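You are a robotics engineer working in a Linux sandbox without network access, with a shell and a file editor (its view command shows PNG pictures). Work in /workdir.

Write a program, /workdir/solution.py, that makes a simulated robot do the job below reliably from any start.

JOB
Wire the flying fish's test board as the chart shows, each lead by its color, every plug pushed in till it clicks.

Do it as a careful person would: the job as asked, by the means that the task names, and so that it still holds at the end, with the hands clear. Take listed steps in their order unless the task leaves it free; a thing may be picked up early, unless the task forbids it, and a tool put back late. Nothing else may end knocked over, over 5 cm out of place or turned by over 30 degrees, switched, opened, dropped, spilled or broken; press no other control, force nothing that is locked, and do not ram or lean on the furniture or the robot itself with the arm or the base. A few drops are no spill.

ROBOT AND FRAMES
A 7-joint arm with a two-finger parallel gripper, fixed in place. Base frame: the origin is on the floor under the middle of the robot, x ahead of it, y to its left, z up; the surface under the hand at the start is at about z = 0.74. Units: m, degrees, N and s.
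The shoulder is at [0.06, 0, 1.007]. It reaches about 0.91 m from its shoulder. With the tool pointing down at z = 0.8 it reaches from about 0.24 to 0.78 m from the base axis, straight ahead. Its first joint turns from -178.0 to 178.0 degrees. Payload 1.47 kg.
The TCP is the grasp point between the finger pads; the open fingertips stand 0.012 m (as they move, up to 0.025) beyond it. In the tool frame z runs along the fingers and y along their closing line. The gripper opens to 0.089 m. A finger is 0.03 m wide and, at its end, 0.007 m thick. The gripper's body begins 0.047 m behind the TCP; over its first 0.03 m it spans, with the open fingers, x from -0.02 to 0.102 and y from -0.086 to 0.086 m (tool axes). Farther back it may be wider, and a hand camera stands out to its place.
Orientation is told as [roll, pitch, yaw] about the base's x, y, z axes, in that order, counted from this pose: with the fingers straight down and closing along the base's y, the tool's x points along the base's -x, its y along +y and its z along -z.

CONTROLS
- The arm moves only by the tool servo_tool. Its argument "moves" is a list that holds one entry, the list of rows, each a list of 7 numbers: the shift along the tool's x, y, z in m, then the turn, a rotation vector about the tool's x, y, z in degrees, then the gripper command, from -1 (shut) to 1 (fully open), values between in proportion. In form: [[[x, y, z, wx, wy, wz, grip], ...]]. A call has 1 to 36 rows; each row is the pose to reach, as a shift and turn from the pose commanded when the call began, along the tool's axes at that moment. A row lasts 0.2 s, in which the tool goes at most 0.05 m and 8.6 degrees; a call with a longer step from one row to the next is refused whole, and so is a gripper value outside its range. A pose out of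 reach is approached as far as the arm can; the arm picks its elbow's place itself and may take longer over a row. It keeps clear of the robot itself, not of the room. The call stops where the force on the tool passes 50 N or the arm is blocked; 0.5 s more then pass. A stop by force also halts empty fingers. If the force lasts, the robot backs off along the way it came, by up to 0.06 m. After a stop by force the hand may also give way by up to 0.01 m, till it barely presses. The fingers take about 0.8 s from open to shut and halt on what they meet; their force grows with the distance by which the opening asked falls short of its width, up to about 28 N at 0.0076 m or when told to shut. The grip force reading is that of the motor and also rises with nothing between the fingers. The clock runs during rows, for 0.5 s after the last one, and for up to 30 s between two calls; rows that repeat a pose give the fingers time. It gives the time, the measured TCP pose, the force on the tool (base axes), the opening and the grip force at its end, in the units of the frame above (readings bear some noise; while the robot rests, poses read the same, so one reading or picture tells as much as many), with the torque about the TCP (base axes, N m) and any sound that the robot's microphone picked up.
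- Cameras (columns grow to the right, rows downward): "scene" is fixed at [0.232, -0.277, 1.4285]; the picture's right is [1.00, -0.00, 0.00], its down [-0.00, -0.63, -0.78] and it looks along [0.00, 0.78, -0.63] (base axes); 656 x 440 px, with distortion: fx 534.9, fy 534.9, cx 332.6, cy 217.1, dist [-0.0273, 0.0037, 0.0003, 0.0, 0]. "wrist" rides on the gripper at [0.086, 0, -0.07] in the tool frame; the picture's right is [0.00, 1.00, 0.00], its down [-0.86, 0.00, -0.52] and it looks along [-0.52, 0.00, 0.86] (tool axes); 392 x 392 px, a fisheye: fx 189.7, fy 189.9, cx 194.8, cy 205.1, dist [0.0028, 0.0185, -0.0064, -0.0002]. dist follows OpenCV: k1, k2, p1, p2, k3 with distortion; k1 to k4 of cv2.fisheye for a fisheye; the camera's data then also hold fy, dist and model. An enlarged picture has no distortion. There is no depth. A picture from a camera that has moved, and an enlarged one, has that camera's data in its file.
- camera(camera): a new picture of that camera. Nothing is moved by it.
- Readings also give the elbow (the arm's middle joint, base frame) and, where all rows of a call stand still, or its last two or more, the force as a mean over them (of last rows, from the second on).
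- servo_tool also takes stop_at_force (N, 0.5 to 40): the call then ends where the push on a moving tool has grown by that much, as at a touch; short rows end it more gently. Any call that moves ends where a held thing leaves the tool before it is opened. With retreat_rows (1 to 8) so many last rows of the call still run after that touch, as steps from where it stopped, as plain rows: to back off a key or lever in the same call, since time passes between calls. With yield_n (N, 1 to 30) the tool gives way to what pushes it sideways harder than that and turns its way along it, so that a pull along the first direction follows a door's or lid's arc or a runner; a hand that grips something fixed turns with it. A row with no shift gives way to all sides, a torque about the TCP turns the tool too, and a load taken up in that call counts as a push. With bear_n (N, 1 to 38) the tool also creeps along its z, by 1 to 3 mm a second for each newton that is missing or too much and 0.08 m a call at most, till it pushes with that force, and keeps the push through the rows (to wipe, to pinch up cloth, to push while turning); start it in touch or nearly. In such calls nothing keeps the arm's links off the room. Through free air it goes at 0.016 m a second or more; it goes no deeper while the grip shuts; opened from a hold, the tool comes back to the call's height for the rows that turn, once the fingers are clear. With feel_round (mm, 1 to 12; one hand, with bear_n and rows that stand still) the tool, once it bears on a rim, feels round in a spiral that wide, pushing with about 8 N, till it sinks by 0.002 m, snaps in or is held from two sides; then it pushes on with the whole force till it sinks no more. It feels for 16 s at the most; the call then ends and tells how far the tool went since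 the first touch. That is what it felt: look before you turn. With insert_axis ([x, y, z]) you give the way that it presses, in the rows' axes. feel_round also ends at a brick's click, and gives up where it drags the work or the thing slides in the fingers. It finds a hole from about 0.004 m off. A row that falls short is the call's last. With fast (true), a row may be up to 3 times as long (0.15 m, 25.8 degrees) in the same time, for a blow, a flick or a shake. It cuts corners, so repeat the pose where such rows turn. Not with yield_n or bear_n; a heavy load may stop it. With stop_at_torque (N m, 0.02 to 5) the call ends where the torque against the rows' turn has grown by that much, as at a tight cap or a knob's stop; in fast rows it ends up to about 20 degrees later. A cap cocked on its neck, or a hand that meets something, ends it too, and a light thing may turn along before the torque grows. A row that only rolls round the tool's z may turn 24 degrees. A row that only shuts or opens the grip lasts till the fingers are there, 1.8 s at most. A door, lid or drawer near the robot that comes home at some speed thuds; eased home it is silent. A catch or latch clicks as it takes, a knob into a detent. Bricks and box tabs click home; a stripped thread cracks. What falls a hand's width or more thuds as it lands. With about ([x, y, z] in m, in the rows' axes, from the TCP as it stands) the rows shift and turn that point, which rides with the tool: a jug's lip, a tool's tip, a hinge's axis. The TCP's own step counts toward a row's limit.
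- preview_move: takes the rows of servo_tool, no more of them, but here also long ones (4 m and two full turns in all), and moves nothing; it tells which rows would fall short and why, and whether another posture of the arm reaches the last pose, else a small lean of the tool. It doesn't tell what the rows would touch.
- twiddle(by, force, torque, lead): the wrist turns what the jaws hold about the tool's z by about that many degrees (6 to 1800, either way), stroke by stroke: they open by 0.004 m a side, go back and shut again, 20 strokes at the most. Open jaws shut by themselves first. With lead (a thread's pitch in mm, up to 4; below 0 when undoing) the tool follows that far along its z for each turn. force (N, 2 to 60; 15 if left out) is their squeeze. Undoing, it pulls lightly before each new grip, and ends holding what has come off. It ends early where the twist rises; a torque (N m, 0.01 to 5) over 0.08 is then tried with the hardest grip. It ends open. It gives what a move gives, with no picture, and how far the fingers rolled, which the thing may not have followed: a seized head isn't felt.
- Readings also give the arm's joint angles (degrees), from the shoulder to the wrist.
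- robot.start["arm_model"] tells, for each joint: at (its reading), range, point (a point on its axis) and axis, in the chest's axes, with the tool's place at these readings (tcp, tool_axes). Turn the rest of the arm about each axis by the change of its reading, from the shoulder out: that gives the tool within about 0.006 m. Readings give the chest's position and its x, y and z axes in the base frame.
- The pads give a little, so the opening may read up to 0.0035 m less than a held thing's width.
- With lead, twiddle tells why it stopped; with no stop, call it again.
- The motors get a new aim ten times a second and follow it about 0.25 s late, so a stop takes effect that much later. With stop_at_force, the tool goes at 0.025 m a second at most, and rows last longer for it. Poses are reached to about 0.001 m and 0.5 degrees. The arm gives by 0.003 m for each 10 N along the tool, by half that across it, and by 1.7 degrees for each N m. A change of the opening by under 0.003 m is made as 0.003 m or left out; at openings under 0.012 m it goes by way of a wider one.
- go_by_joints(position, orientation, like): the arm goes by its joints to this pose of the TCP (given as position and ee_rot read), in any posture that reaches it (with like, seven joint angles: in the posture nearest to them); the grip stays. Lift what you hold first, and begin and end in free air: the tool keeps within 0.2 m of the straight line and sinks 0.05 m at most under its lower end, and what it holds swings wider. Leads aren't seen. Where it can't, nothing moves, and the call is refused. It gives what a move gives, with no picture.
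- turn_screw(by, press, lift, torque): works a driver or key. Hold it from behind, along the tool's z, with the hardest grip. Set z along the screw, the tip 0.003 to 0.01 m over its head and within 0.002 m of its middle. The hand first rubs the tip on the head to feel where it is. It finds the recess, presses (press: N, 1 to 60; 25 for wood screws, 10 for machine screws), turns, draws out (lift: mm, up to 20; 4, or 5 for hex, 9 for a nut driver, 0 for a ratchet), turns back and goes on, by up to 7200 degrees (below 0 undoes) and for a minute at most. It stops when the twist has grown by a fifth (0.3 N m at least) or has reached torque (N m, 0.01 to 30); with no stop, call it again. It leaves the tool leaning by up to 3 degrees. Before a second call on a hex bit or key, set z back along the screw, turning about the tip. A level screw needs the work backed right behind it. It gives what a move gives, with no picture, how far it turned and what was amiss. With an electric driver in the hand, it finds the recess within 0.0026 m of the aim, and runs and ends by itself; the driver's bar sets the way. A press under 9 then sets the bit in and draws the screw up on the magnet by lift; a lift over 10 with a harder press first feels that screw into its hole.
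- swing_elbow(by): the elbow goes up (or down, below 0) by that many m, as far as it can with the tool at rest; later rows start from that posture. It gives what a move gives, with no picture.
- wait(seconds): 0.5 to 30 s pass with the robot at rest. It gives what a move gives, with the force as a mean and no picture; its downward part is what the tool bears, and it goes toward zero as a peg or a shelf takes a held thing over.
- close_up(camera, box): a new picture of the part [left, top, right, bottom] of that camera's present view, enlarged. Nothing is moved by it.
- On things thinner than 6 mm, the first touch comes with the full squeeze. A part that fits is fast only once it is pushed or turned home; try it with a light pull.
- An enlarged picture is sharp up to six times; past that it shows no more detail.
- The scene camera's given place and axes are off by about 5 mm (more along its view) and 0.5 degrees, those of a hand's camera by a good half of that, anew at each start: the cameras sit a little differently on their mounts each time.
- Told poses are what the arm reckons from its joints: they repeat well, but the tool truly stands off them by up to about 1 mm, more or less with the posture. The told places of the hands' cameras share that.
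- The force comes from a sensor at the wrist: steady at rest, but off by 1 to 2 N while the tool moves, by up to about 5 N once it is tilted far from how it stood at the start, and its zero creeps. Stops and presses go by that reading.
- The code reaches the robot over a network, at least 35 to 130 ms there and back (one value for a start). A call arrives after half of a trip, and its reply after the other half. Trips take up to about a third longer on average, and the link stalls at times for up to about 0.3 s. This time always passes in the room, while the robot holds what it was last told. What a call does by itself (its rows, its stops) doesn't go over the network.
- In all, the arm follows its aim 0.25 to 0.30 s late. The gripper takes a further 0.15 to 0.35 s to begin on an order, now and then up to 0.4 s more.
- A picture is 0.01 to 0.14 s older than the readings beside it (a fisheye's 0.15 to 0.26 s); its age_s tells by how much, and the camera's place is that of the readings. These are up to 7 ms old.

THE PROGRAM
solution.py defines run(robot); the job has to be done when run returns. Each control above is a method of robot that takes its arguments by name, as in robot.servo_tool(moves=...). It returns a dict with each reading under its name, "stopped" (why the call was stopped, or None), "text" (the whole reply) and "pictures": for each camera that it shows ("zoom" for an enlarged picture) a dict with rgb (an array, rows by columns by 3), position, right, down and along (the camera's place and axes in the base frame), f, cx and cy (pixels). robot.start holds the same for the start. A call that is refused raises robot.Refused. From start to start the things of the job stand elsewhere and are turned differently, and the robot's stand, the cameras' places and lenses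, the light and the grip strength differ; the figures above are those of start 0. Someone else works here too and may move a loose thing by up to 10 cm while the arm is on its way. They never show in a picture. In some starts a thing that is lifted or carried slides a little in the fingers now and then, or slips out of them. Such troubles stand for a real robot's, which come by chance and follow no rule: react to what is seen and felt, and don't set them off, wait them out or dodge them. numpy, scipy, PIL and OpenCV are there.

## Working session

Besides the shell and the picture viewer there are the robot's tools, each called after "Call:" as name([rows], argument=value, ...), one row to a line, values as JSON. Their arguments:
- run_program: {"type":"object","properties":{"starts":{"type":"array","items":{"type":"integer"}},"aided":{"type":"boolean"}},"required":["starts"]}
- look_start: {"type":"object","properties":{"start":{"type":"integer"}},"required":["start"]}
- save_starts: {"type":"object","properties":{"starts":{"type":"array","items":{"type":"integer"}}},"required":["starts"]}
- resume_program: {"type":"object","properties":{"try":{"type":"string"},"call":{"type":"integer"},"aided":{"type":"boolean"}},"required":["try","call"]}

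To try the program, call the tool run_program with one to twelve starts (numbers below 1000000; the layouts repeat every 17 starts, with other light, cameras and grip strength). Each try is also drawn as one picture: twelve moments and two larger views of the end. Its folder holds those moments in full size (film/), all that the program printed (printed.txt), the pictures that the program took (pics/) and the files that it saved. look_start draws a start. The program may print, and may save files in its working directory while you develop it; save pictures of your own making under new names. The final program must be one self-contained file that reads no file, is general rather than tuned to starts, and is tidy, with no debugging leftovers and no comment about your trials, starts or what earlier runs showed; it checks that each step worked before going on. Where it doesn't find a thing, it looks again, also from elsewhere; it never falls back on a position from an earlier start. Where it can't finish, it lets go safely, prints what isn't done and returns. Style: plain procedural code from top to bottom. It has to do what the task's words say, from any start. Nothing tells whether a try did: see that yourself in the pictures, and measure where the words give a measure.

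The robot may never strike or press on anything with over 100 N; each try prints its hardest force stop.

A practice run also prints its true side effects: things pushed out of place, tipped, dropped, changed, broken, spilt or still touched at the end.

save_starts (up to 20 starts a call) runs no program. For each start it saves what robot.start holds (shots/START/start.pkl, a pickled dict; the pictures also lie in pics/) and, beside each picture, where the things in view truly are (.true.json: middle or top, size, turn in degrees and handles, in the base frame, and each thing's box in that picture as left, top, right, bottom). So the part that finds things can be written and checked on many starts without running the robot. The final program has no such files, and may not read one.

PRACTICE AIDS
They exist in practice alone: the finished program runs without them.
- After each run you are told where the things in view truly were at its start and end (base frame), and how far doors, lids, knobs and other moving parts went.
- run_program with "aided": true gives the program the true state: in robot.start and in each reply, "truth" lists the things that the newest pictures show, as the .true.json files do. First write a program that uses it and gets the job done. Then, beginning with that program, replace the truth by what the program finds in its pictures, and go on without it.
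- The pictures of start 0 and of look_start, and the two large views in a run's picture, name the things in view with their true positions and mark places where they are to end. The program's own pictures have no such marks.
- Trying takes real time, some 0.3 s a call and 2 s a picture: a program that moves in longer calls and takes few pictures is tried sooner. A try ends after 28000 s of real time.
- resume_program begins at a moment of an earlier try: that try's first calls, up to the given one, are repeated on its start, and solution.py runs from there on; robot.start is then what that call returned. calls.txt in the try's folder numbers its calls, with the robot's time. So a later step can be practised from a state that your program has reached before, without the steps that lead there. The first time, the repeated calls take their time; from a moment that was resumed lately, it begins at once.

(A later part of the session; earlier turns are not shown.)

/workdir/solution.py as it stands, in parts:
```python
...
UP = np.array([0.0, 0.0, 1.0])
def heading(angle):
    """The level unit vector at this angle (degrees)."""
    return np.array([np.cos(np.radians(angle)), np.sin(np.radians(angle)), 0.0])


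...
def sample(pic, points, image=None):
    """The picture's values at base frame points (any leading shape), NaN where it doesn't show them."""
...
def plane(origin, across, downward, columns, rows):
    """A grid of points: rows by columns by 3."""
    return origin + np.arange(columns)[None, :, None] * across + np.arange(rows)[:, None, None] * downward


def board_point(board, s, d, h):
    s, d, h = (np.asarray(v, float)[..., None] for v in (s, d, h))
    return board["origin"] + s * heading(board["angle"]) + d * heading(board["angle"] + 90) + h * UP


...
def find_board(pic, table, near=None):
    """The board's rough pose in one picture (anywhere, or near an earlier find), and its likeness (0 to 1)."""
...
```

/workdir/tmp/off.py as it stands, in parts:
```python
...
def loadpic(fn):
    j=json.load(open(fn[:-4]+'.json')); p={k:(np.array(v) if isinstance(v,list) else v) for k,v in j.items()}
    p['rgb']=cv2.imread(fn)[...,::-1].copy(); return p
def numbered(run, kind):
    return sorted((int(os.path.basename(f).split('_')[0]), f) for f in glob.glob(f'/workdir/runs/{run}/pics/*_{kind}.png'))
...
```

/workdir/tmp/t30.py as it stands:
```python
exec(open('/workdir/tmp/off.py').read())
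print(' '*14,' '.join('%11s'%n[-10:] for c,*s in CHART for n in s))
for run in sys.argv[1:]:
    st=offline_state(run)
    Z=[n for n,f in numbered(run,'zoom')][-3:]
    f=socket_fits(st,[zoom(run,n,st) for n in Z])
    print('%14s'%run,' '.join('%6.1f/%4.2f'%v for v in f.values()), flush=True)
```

```bash
cd /workdir && python3 tmp/t30.py $(cd runs; ls -d 042_*); python3 - <<'E'
import cv2, numpy as np, glob, os
rows=[]
for run in ('042_start240','042_start259'):
    fs=sorted(glob.glob(f'/workdir/runs/{run}/pics/*_zoom.png'), key=lambda f:int(os.path.basename(f).split('_')[0]))[-3:]
    rows.append(np.hstack([cv2.resize(cv2.imread(f),(520,520),interpolation=cv2.INTER_CUBIC) for f in fs]))
cv2.imwrite('/workdir/tmp/o.png', np.vstack(rows))
E
cat tmp/charts.py; python3 -c "
import cv2; print(cv2.imread('/workdir/runs/042_start259/film/00_0s.png').shape)"
```

```text
                   BATTERY   SWITCH IN  SWITCH OUT  CEIVER PWR  RECEIVER 1         POD  RECEIVER 2        TAIL  RECEIVER 3        LAMP
  042_start238   -0.1/0.61   -0.1/0.62   -0.4/0.62   -0.4/0.74   -0.4/0.53   -0.4/0.58   -0.5/0.59    0.2/0.65   -0.5/0.61    0.8/0.54
  042_start239   -0.3/0.59   -0.1/0.57    0.1/0.67   -0.3/0.61   -0.1/0.52    0.2/0.53    0.1/0.58    0.6/0.63   -0.1/0.61    1.4/0.57
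  042_start240   -0.5/0.60   -0.4/0.60   -0.5/0.58   -0.7/0.67   -0.7/0.52   -0.7/0.54   -0.7/0.59   -0.4/0.64   -0.5/0.60   -0.5/0.54
  042_start241   -0.6/0.60   -0.6/0.59   -0.6/0.62   -0.9/0.61   -0.8/0.51   -0.6/0.52   -0.7/0.58    0.2/0.68   -0.6/0.59    0.4/0.57
  042_start243   -0.9/0.53   -1.0/0.52   -0.9/0.47   -0.3/0.55   -0.5/0.48   -0.4/0.51   -0.3/0.50    0.3/0.59   -0.6/0.53    0.3/0.48
  042_start244   -0.6/0.72   -0.6/0.71   -0.8/0.75   -1.1/0.78   -1.2/0.57   -0.9/0.65   -0.9/0.69    0.0/0.71   -1.2/0.65    0.6/0.62
  042_start245   -0.4/0.61   -0.5/0.56   -0.3/0.62   -1.0/0.66   -0.9/0.54   -0.4/0.56   -1.2/0.60   -0.0/0.70   -0.8/0.59    0.6/0.57
  042_start246   -0.1/0.58    0.0/0.56    0.1/0.58   -0.2/0.58    0.1/0.50    0.2/0.54   -0.1/0.54    1.3/0.65    0.2/0.56    1.3/0.53
  042_start259   -0.9/0.76   -0.8/0.71   -0.8/0.76   -1.0/0.76   -0.7/0.57   -0.5/0.62   -0.6/0.62   -1.1/0.82   -0.5/0.60   -0.2/0.64
import pickle, numpy as np, cv2, sys
src = "".join(open(f"/workdir/src/{n}.py").read() for n in ("a_base","b_rough"))
exec(src)
tiles=[]
ids=[int(a) for a in sys.argv[1:]]
for n in ids:
    st=pickle.load(open(f"/workdir/shots/{n}/start.pkl","rb"))
    pic=st["pictures"]["scene"]
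    b,l=find_board(pic,0.74)
    # upright plane just behind the board
    cell=0.0012
    g=plane(board_point(b,-0.16,0.13,0.33),cell*heading(b["angle"]),-cell*UP,400,290)
    t=np.nan_to_num(sample(pic,g)); t=np.clip(t/np.percentile(t,95)*235,0,255).astype(np.uint8)
    cv2.putText(t,f"{n} {l:.2f}",(4,14),0,0.5,(255,0,255),1)
    tiles.append(t)
while len(tiles)%4: tiles.append(np.zeros_like(tiles[0]))
m=np.vstack([np.hstack(tiles[i:i+4]) for i in range(0,len(tiles),4)])
cv2.imwrite("/workdir/tmp/o.png",m[...,::-1])
(400, 640, 3)
```

View /workdir/tmp/o.png

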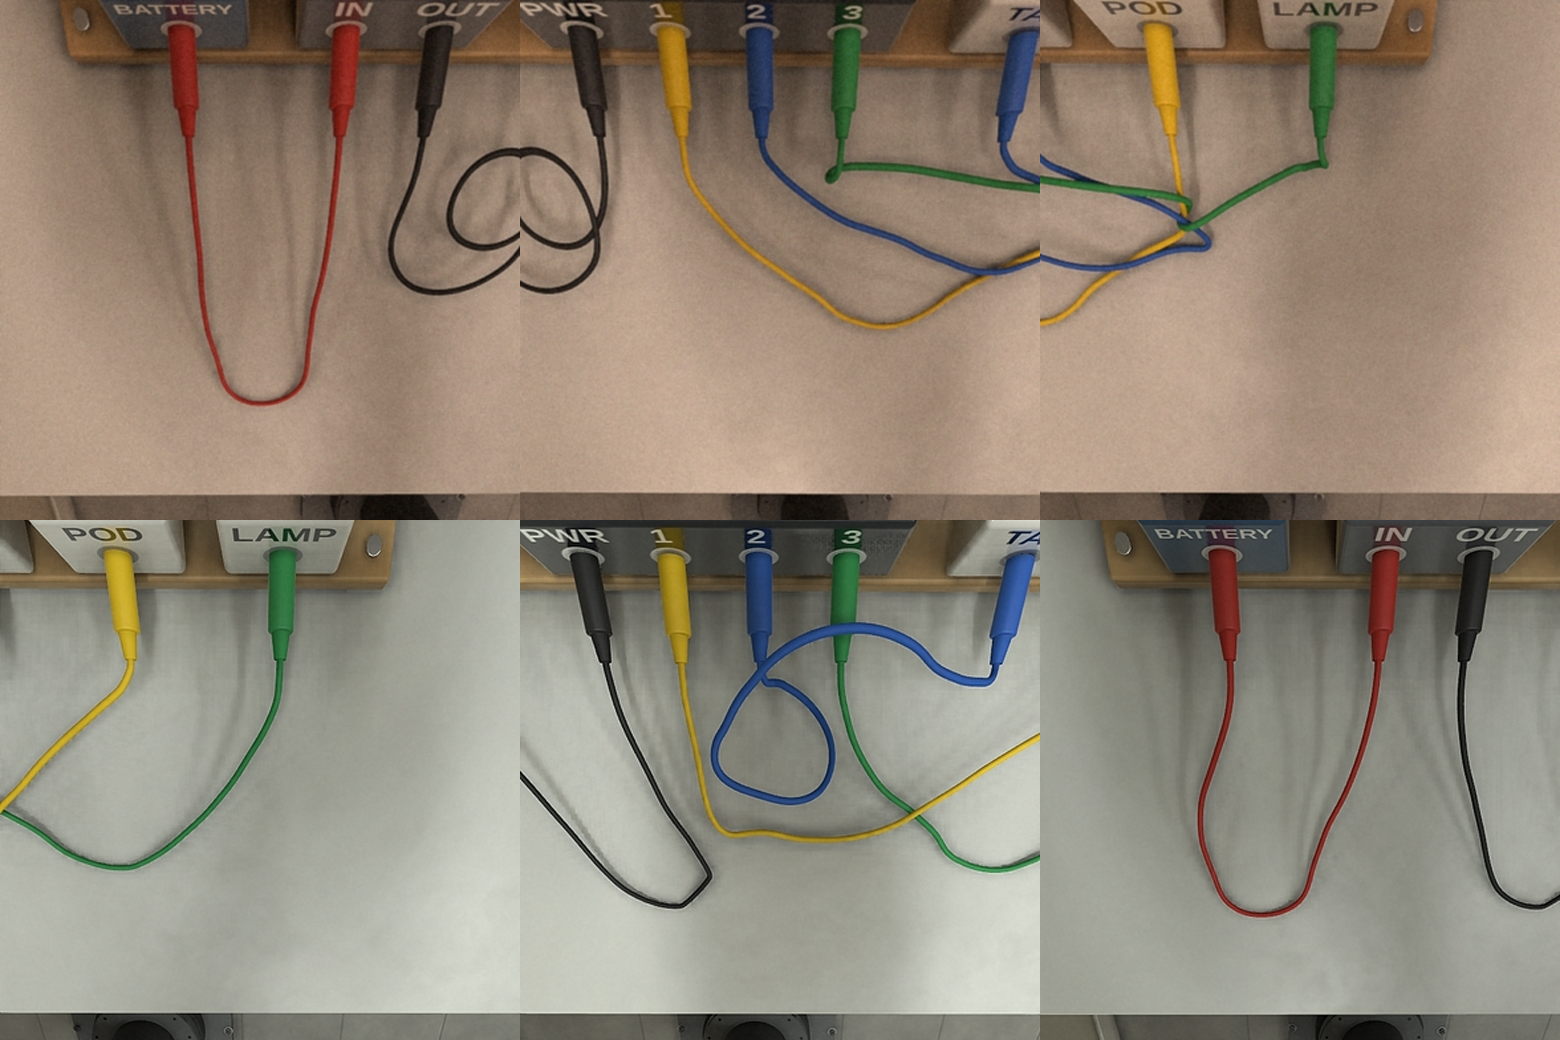

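View /workdir/runs/042_start259/film.png

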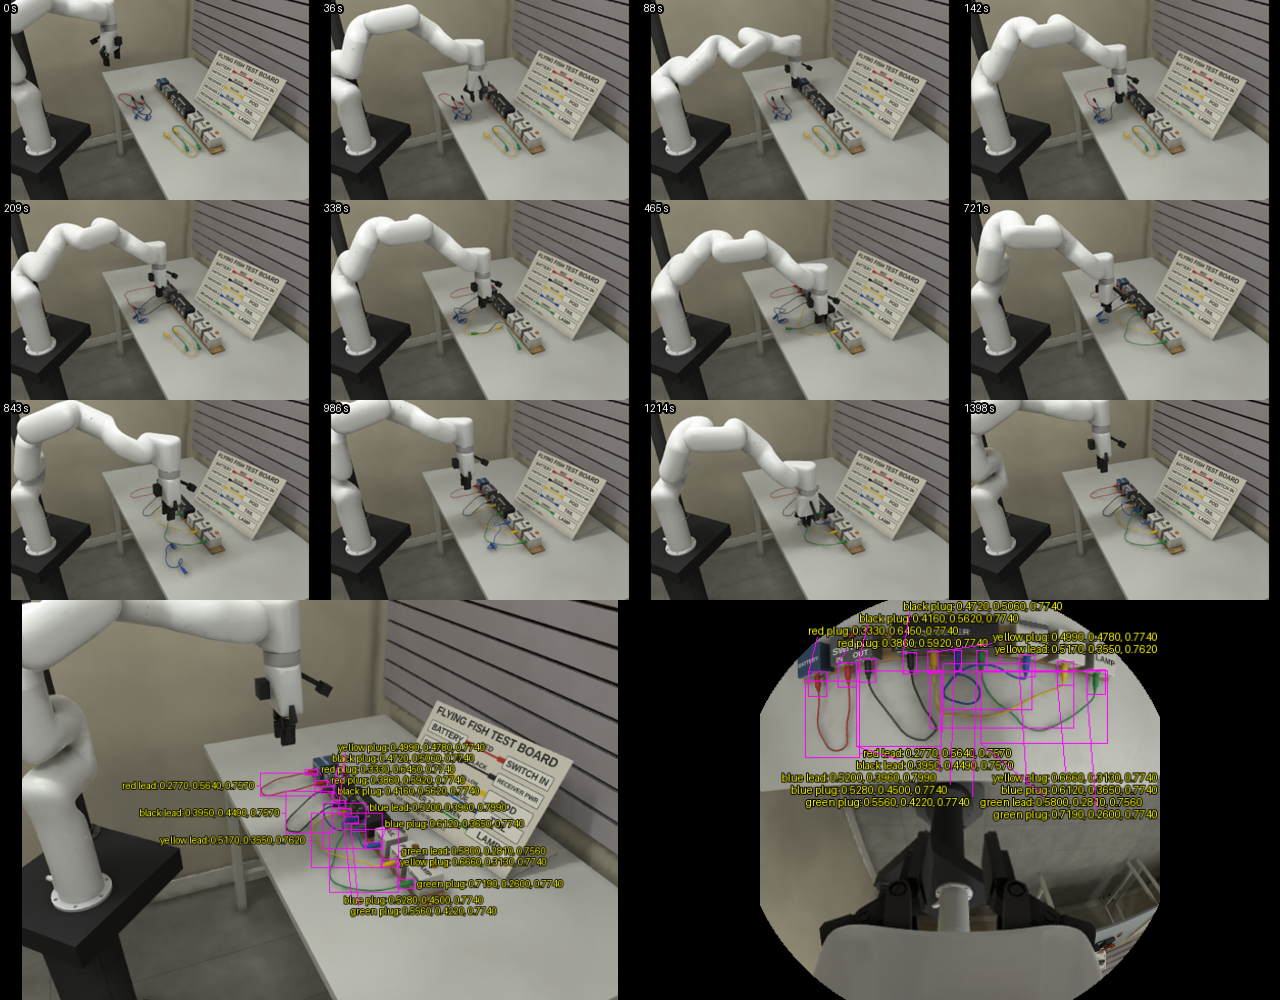

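```bash
cd /workdir && cat > tmp/t31.py <<'E'
exec(open('/workdir/tmp/off.py').read())
tiles=[]
for run in sorted(os.path.basename(d) for d in glob.glob('/workdir/runs/04[12]_*')):
    pic=loadpic(numbered(run,'scene')[0][1])
    b,l=find_board(pic,0.74)
    cell=0.0012
    g=plane(board_point(b,-0.16,0.13,0.33),cell*heading(b["angle"]),-cell*UP,400,260)
    t=np.nan_to_num(sample(pic,g)); t=np.clip(t/np.percentile(t,95)*235,0,255).astype(np.uint8)
    cv2.putText(t,run[-3:],(4,16),0,0.6,(255,0,255),2)
    tiles.append(t)
while len(tiles)%4: tiles.append(np.zeros_like(tiles[0]))
cv2.imwrite("/workdir/tmp/o.png",np.vstack([np.hstack(tiles[i:i+4]) for i in range(0,len(tiles),4)])[...,::-1])
E
python3 tmp/t31.py; cmp solution.py runs/042_start259/solution.py && cmp solution.py runs/041_start230/solution.py && echo "solution.py is the tried version"; grep -nE '#D|open\(|pickle|truth|log\("|RESUME' solution.py; python3 tmp/lint.py; cat runs/04[12]_*/printed.txt | sort | uniq -c; sed -n '/^def put_down/,$p' solution.py | head -150
```

```text
solution.py is the tried version
unused top set()
once: ['model', 'fisheye', 'fy', 'maxiter', 'xyz', 'z', 'joint angles', 'zoom', 'scene', 'snap', 'text', ' if missing else ']
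     18 All ten plugs are in.
def put_down(robot, state, colour):
    """Lays the held plug on a bare spot of the table nearby, and lets go."""
    board, view, yaw = state["board"], state["view"], wrist_yaw(state["now"])
    here = board_coords(board, state["now"]["position"])
    s, d, _ = board_coords(board, view["grid"])
    cost = crowding(state, colour) + 0.3 * np.hypot(s - here[0], d - here[1]) + 10 * (np.abs(d + 0.13) > 0.035)
    spot = view["grid"].reshape(-1, 3)[cost.argmin()]
    stuck = here[1] > -0.04 and here[2] > SOCKET_HEIGHT
    if holding(state) and not stuck:
        carry(robot, state, board_point(board, here[0], min(here[1], -0.075), here[2]), yaw)
        carry(robot, state, np.append(spot[:2], board["origin"][2] + max(here[2], 0.045)), yaw)
    if holding(state) and not stuck:
        low = np.append(state["now"]["position"][:2], board["origin"][2] + TIP + 0.001)
        move(robot, state, low, yaw, speed=0.02, stop_at_force=3.0)
    let_go(robot, state)


CABLE_LENGTH = 0.33         # from one plug's tail to the other's
TRACE_STEP = 0.004


def trace_cable(view, colour, start, angles, spread):
    """Follows a lead's cable over the table's view, under other leads too, from near the start at one of these angles.

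    Gives the points of the likeliest smooth course, as far as it shows."""
    own, others = cv2.GaussianBlur(view["maps"][colour], (0, 0), 1.0), cv2.dilate(other_leads(view, colour), None)
    gain = np.maximum(2.4 * np.minimum(own, 0.8) - 1, 0.9 * others - 1)
    turns = np.array([0, -6, 6, -14, 14, -25, 25, -42, 42])
    aside, angles = (v.ravel() for v in np.meshgrid(np.linspace(-spread, spread, 13), np.radians(angles)))
    courses = (start[0] + 1j * start[1] + 1j * aside * np.exp(1j * angles))[:, None]
    scores, best = np.zeros(len(courses)), (0.0, courses[0])
    for _ in range(round(CABLE_LENGTH / TRACE_STEP)):
        angles = angles[:, None] + np.radians(turns)
        ends = courses[:, -1:] + TRACE_STEP * np.exp(1j * angles)
        gains = sample(view, np.stack([ends.real, ends.imag, np.full(ends.shape, view["grid"][0, 0, 2])], -1), gain)
        again = (np.abs(courses[:, None, :-2] - ends[..., None]) < 0.004).any(-1)
        gains = np.minimum(np.nan_to_num(gains, nan=-1.0), 1 - 1.2 * again)
        scores = (scores[:, None] + gains - (turns / 36) ** 2).ravel()
        order = np.argsort(-scores)
        cells = np.round(ends.ravel() / 0.002) + 1e4 * np.round(angles.ravel() / 0.2)
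        kept = order[np.sort(np.unique(cells[order], return_index=True)[1])[:250]]
        courses = np.column_stack([courses[kept // len(turns)], ends.ravel()[kept]])
        angles, scores = angles.ravel()[kept], scores[kept]
        if scores[0] > best[0]:
            best = scores[0], courses[0]
        if scores[0] < best[0] - 9:
            break
    return np.column_stack([best[1].real, best[1].imag, np.full(len(best[1]), view["grid"][0, 0, 2])])


def plan_pinch(state, colour, course):
    """Where to pinch a cable: on a bare stretch early in its course, past leads that cross it there. Or None."""
    view, options = state["view"], []
    others = other_leads(view, colour)
    everything = np.maximum(others, view["maps"][colour])
    under = np.nan_to_num(sample(view, course, others)) > 0.4
    for i in range(4, len(course) - 4):
        along = (course[i + 3] - course[i - 3]) / np.linalg.norm(course[i + 3] - course[i - 3])
        side, middle = np.cross(UP, along), course[i - 3:i + 4].mean(0)
        patch = plane(middle - 0.017 * along - 0.02 * side, 0.001 * along, 0.001 * side, 35, 41)
        lying, foreign, brink = (np.nan_to_num(sample(view, patch, values), nan=1.0).mean(1)
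                                 for values in (everything, others, view["off table"]))
        cost = np.interp(i * TRACE_STEP, (0.0, 0.035, 0.14, 0.33), (0.2, 0.0, 0.6, 4.5)) + 0.3 * under[i:18].any()
        cost += 20 * brink.mean()
        cost += 0.6 * sum(np.linalg.norm(spot[:2] - middle[:2]) < 0.015 for spot in state["pinched"])
        for half in (9, 6):
            rows = np.abs(np.arange(41) - 20)
            blocked = 12 * lying[(rows > half - 3) & (rows < half + 10)].mean() + 4 * foreign[rows < half].mean()
            options.append((cost + blocked + 0.1 * (9 - half), i, half, middle, along))
    for cost, i, half, middle, along in sorted(options, key=lambda option: option[0]):
        landing = np.append(middle[:2], state["board"]["origin"][2] + TIP)
        yaw = bearing(landing) - 270 + (np.degrees(np.arctan2(along[1], along[0])) - bearing(landing) + 90) % 180
        if cost < 5 and clearance(state, landing + hand_points(0.002 * half) @ upright(yaw).T) > 0.002:
            return {"yaw": yaw, "lean": (0.0, 0.0, 0.0), "opening": 0.002 * half, "landing": landing, "flat": True,
                    "length": i * TRACE_STEP, "along": along}
    return None


def drag_goal(state, colour, end, plan, length):
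    """Where to take the pinched cable so that the plug, trailing this length behind it, comes to lie in the open."""
    board, view = state["board"], state["view"]
    goals, crowded = view["grid"][::10, ::10], crowding(state, colour)
    back, way = (end - goals) * [1, 1, 0], (goals - plan["landing"]) * [1, 1, 0]
    far, run = np.linalg.norm(back, axis=-1) + 1e-6, np.linalg.norm(way, axis=-1) + 1e-6
    rests = goals + back * ((0.9 * length + 0.02) / far)[..., None]
    cost = 8 * np.nan_to_num(sample(view, rests, crowded), nan=1.0) + 2 * crowded[::10, ::10]
    cost += 2 * run + 30 * np.maximum(0, length + 0.07 - far) - 0.25 * (way @ plan["along"]) / run
    cost += 30 * np.maximum(0, np.abs(board_coords(board, rests)[1] + 0.15) - 0.055)
    s, d, _ = board_coords(board, goals)
    margin, anchors = view["margin"][::10, ::10], LEADS[colour] & state["seated"]
    cost += 10 * ((d > -0.075) | (margin < 0.02) | (np.abs(s - 0.08) > 0.42))
    cost += (8 if anchors else 25) * np.maximum(0, 0.07 - margin)
    for name in anchors:
        span = np.linalg.norm(goals - socket_point(state, name, -0.04), axis=-1)
        cost += 60 * np.maximum(0, span - 0.8 * (CABLE_LENGTH - length))
    return goals.reshape(-1, 3)[cost.argmin()]


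def drag_lead(robot, state, colour, course, unseen=0.0, hanging=False):
    """Pinches a cable and draws the plug at the start of its course (or so much farther on) out into the open.

    One that hangs over the table's edge is lifted above it on the way. Tells whether there was a place to pinch."""
    plan = plan_pinch(state, colour, course)
    if plan is None:
        return False
    goal, landing = drag_goal(state, colour, course[0], plan, plan["length"] + min(unseen, 0.1)), plan["landing"]
    state["pinched"].append(landing)
    travel(robot, state, landing, plan["yaw"])
    if lower_fingers(robot, state, plan) < 0.005 and set_opening(robot, state, 0.0)["grip_width"] < 0.006:
        goal, onward = np.append(goal[:2], landing[2]), goal - course[0]
        turn = np.degrees(np.arctan2(np.cross(plan["along"], onward)[2], plan["along"] @ onward))
        yaw = np.clip(plan["yaw"] + np.clip(turn, -70, 70), bearing(goal) - 345, bearing(goal) - 15)
        for part, high in ((0.0, 0.012), (0.5, plan["length"] + unseen if hanging else 0.035), (1.0, 0.02)):
            place = landing + part * (goal - landing) + high * UP
            if not haul(robot, state, place, plan["yaw"] + part * (yaw - plan["yaw"])) and not hanging:
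                break
        low = np.append(state["now"]["position"][:2], landing[2] + 0.004)
        move(robot, state, low, wrist_yaw(state["now"]), speed=0.025, stop_at_force=3.0)
    let_go(robot, state)
    return True


CLEAN = 12.0        # a plug whose grip is riskier than this is dragged clear first


def burial(board, plugs, name):
    """How badly a plug in this socket would bar the way to these loose plugs."""
    s, d, _ = board_coords(board, np.array([waist(plug) for plug in plugs]).reshape(-1, 3))
    return (np.interp(np.abs(s - SOCKETS[name]), (0.04, 0.07), (1, 0)) * np.interp(d, (-0.11, -0.06), (0, 1))).sum()


def choose(state, loose):
    """The plug to take next, and its socket.

    Plugs at the table's edge go first, then uncovered ones, begun leads and plugs near the board. None is seated over
    a loose one if that can wait."""
    board, view, options = state["board"], state["view"], []
    for plug in loose:
        plan = plan_grip(state, view, plug)
        plug["risk"] = min(plan["risk"], 35.0) if plan else 35.0
    for colour, *sockets in CHART:
        free = [name for name in sockets if name not in state["seated"]]
        plugs = [plug for plug in loose if plug["colour"] == colour]
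        foreign = [plug for plug in loose if plug["colour"] != colour]
        for plug in plugs:
            s, d, _ = board_coords(board, waist(plug))
            cost = plug["risk"] - 100 * d - 25 * (len(free) == 1) + 8 * len(state["attempts"][colour])
            cost += 30 * sum(burial(board, foreign, name) for name in free)
            margin = np.nan_to_num(sample(view, waist(plug), view["margin"]), nan=1.0)
            cost -= np.interp(margin, (0.015, 0.025), (90, 0))
```

View /workdir/tmp/o.png

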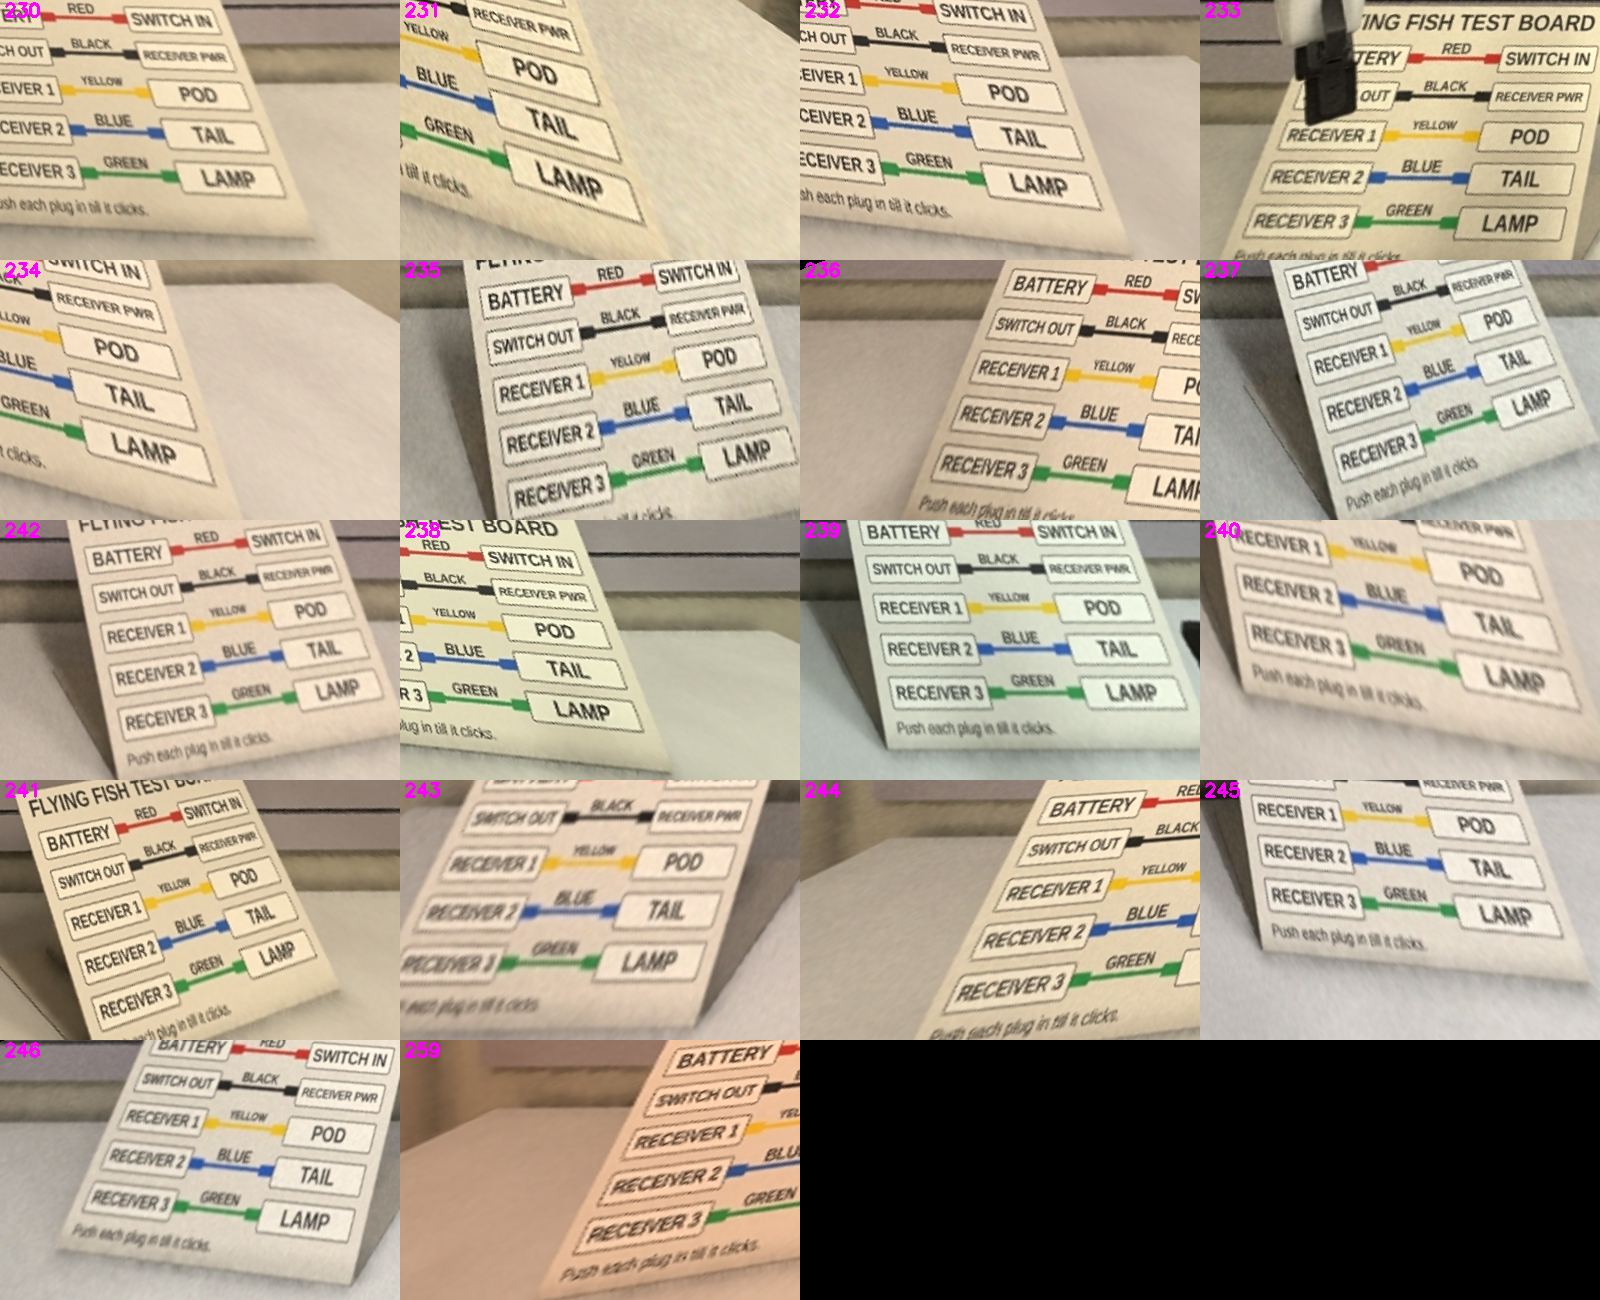

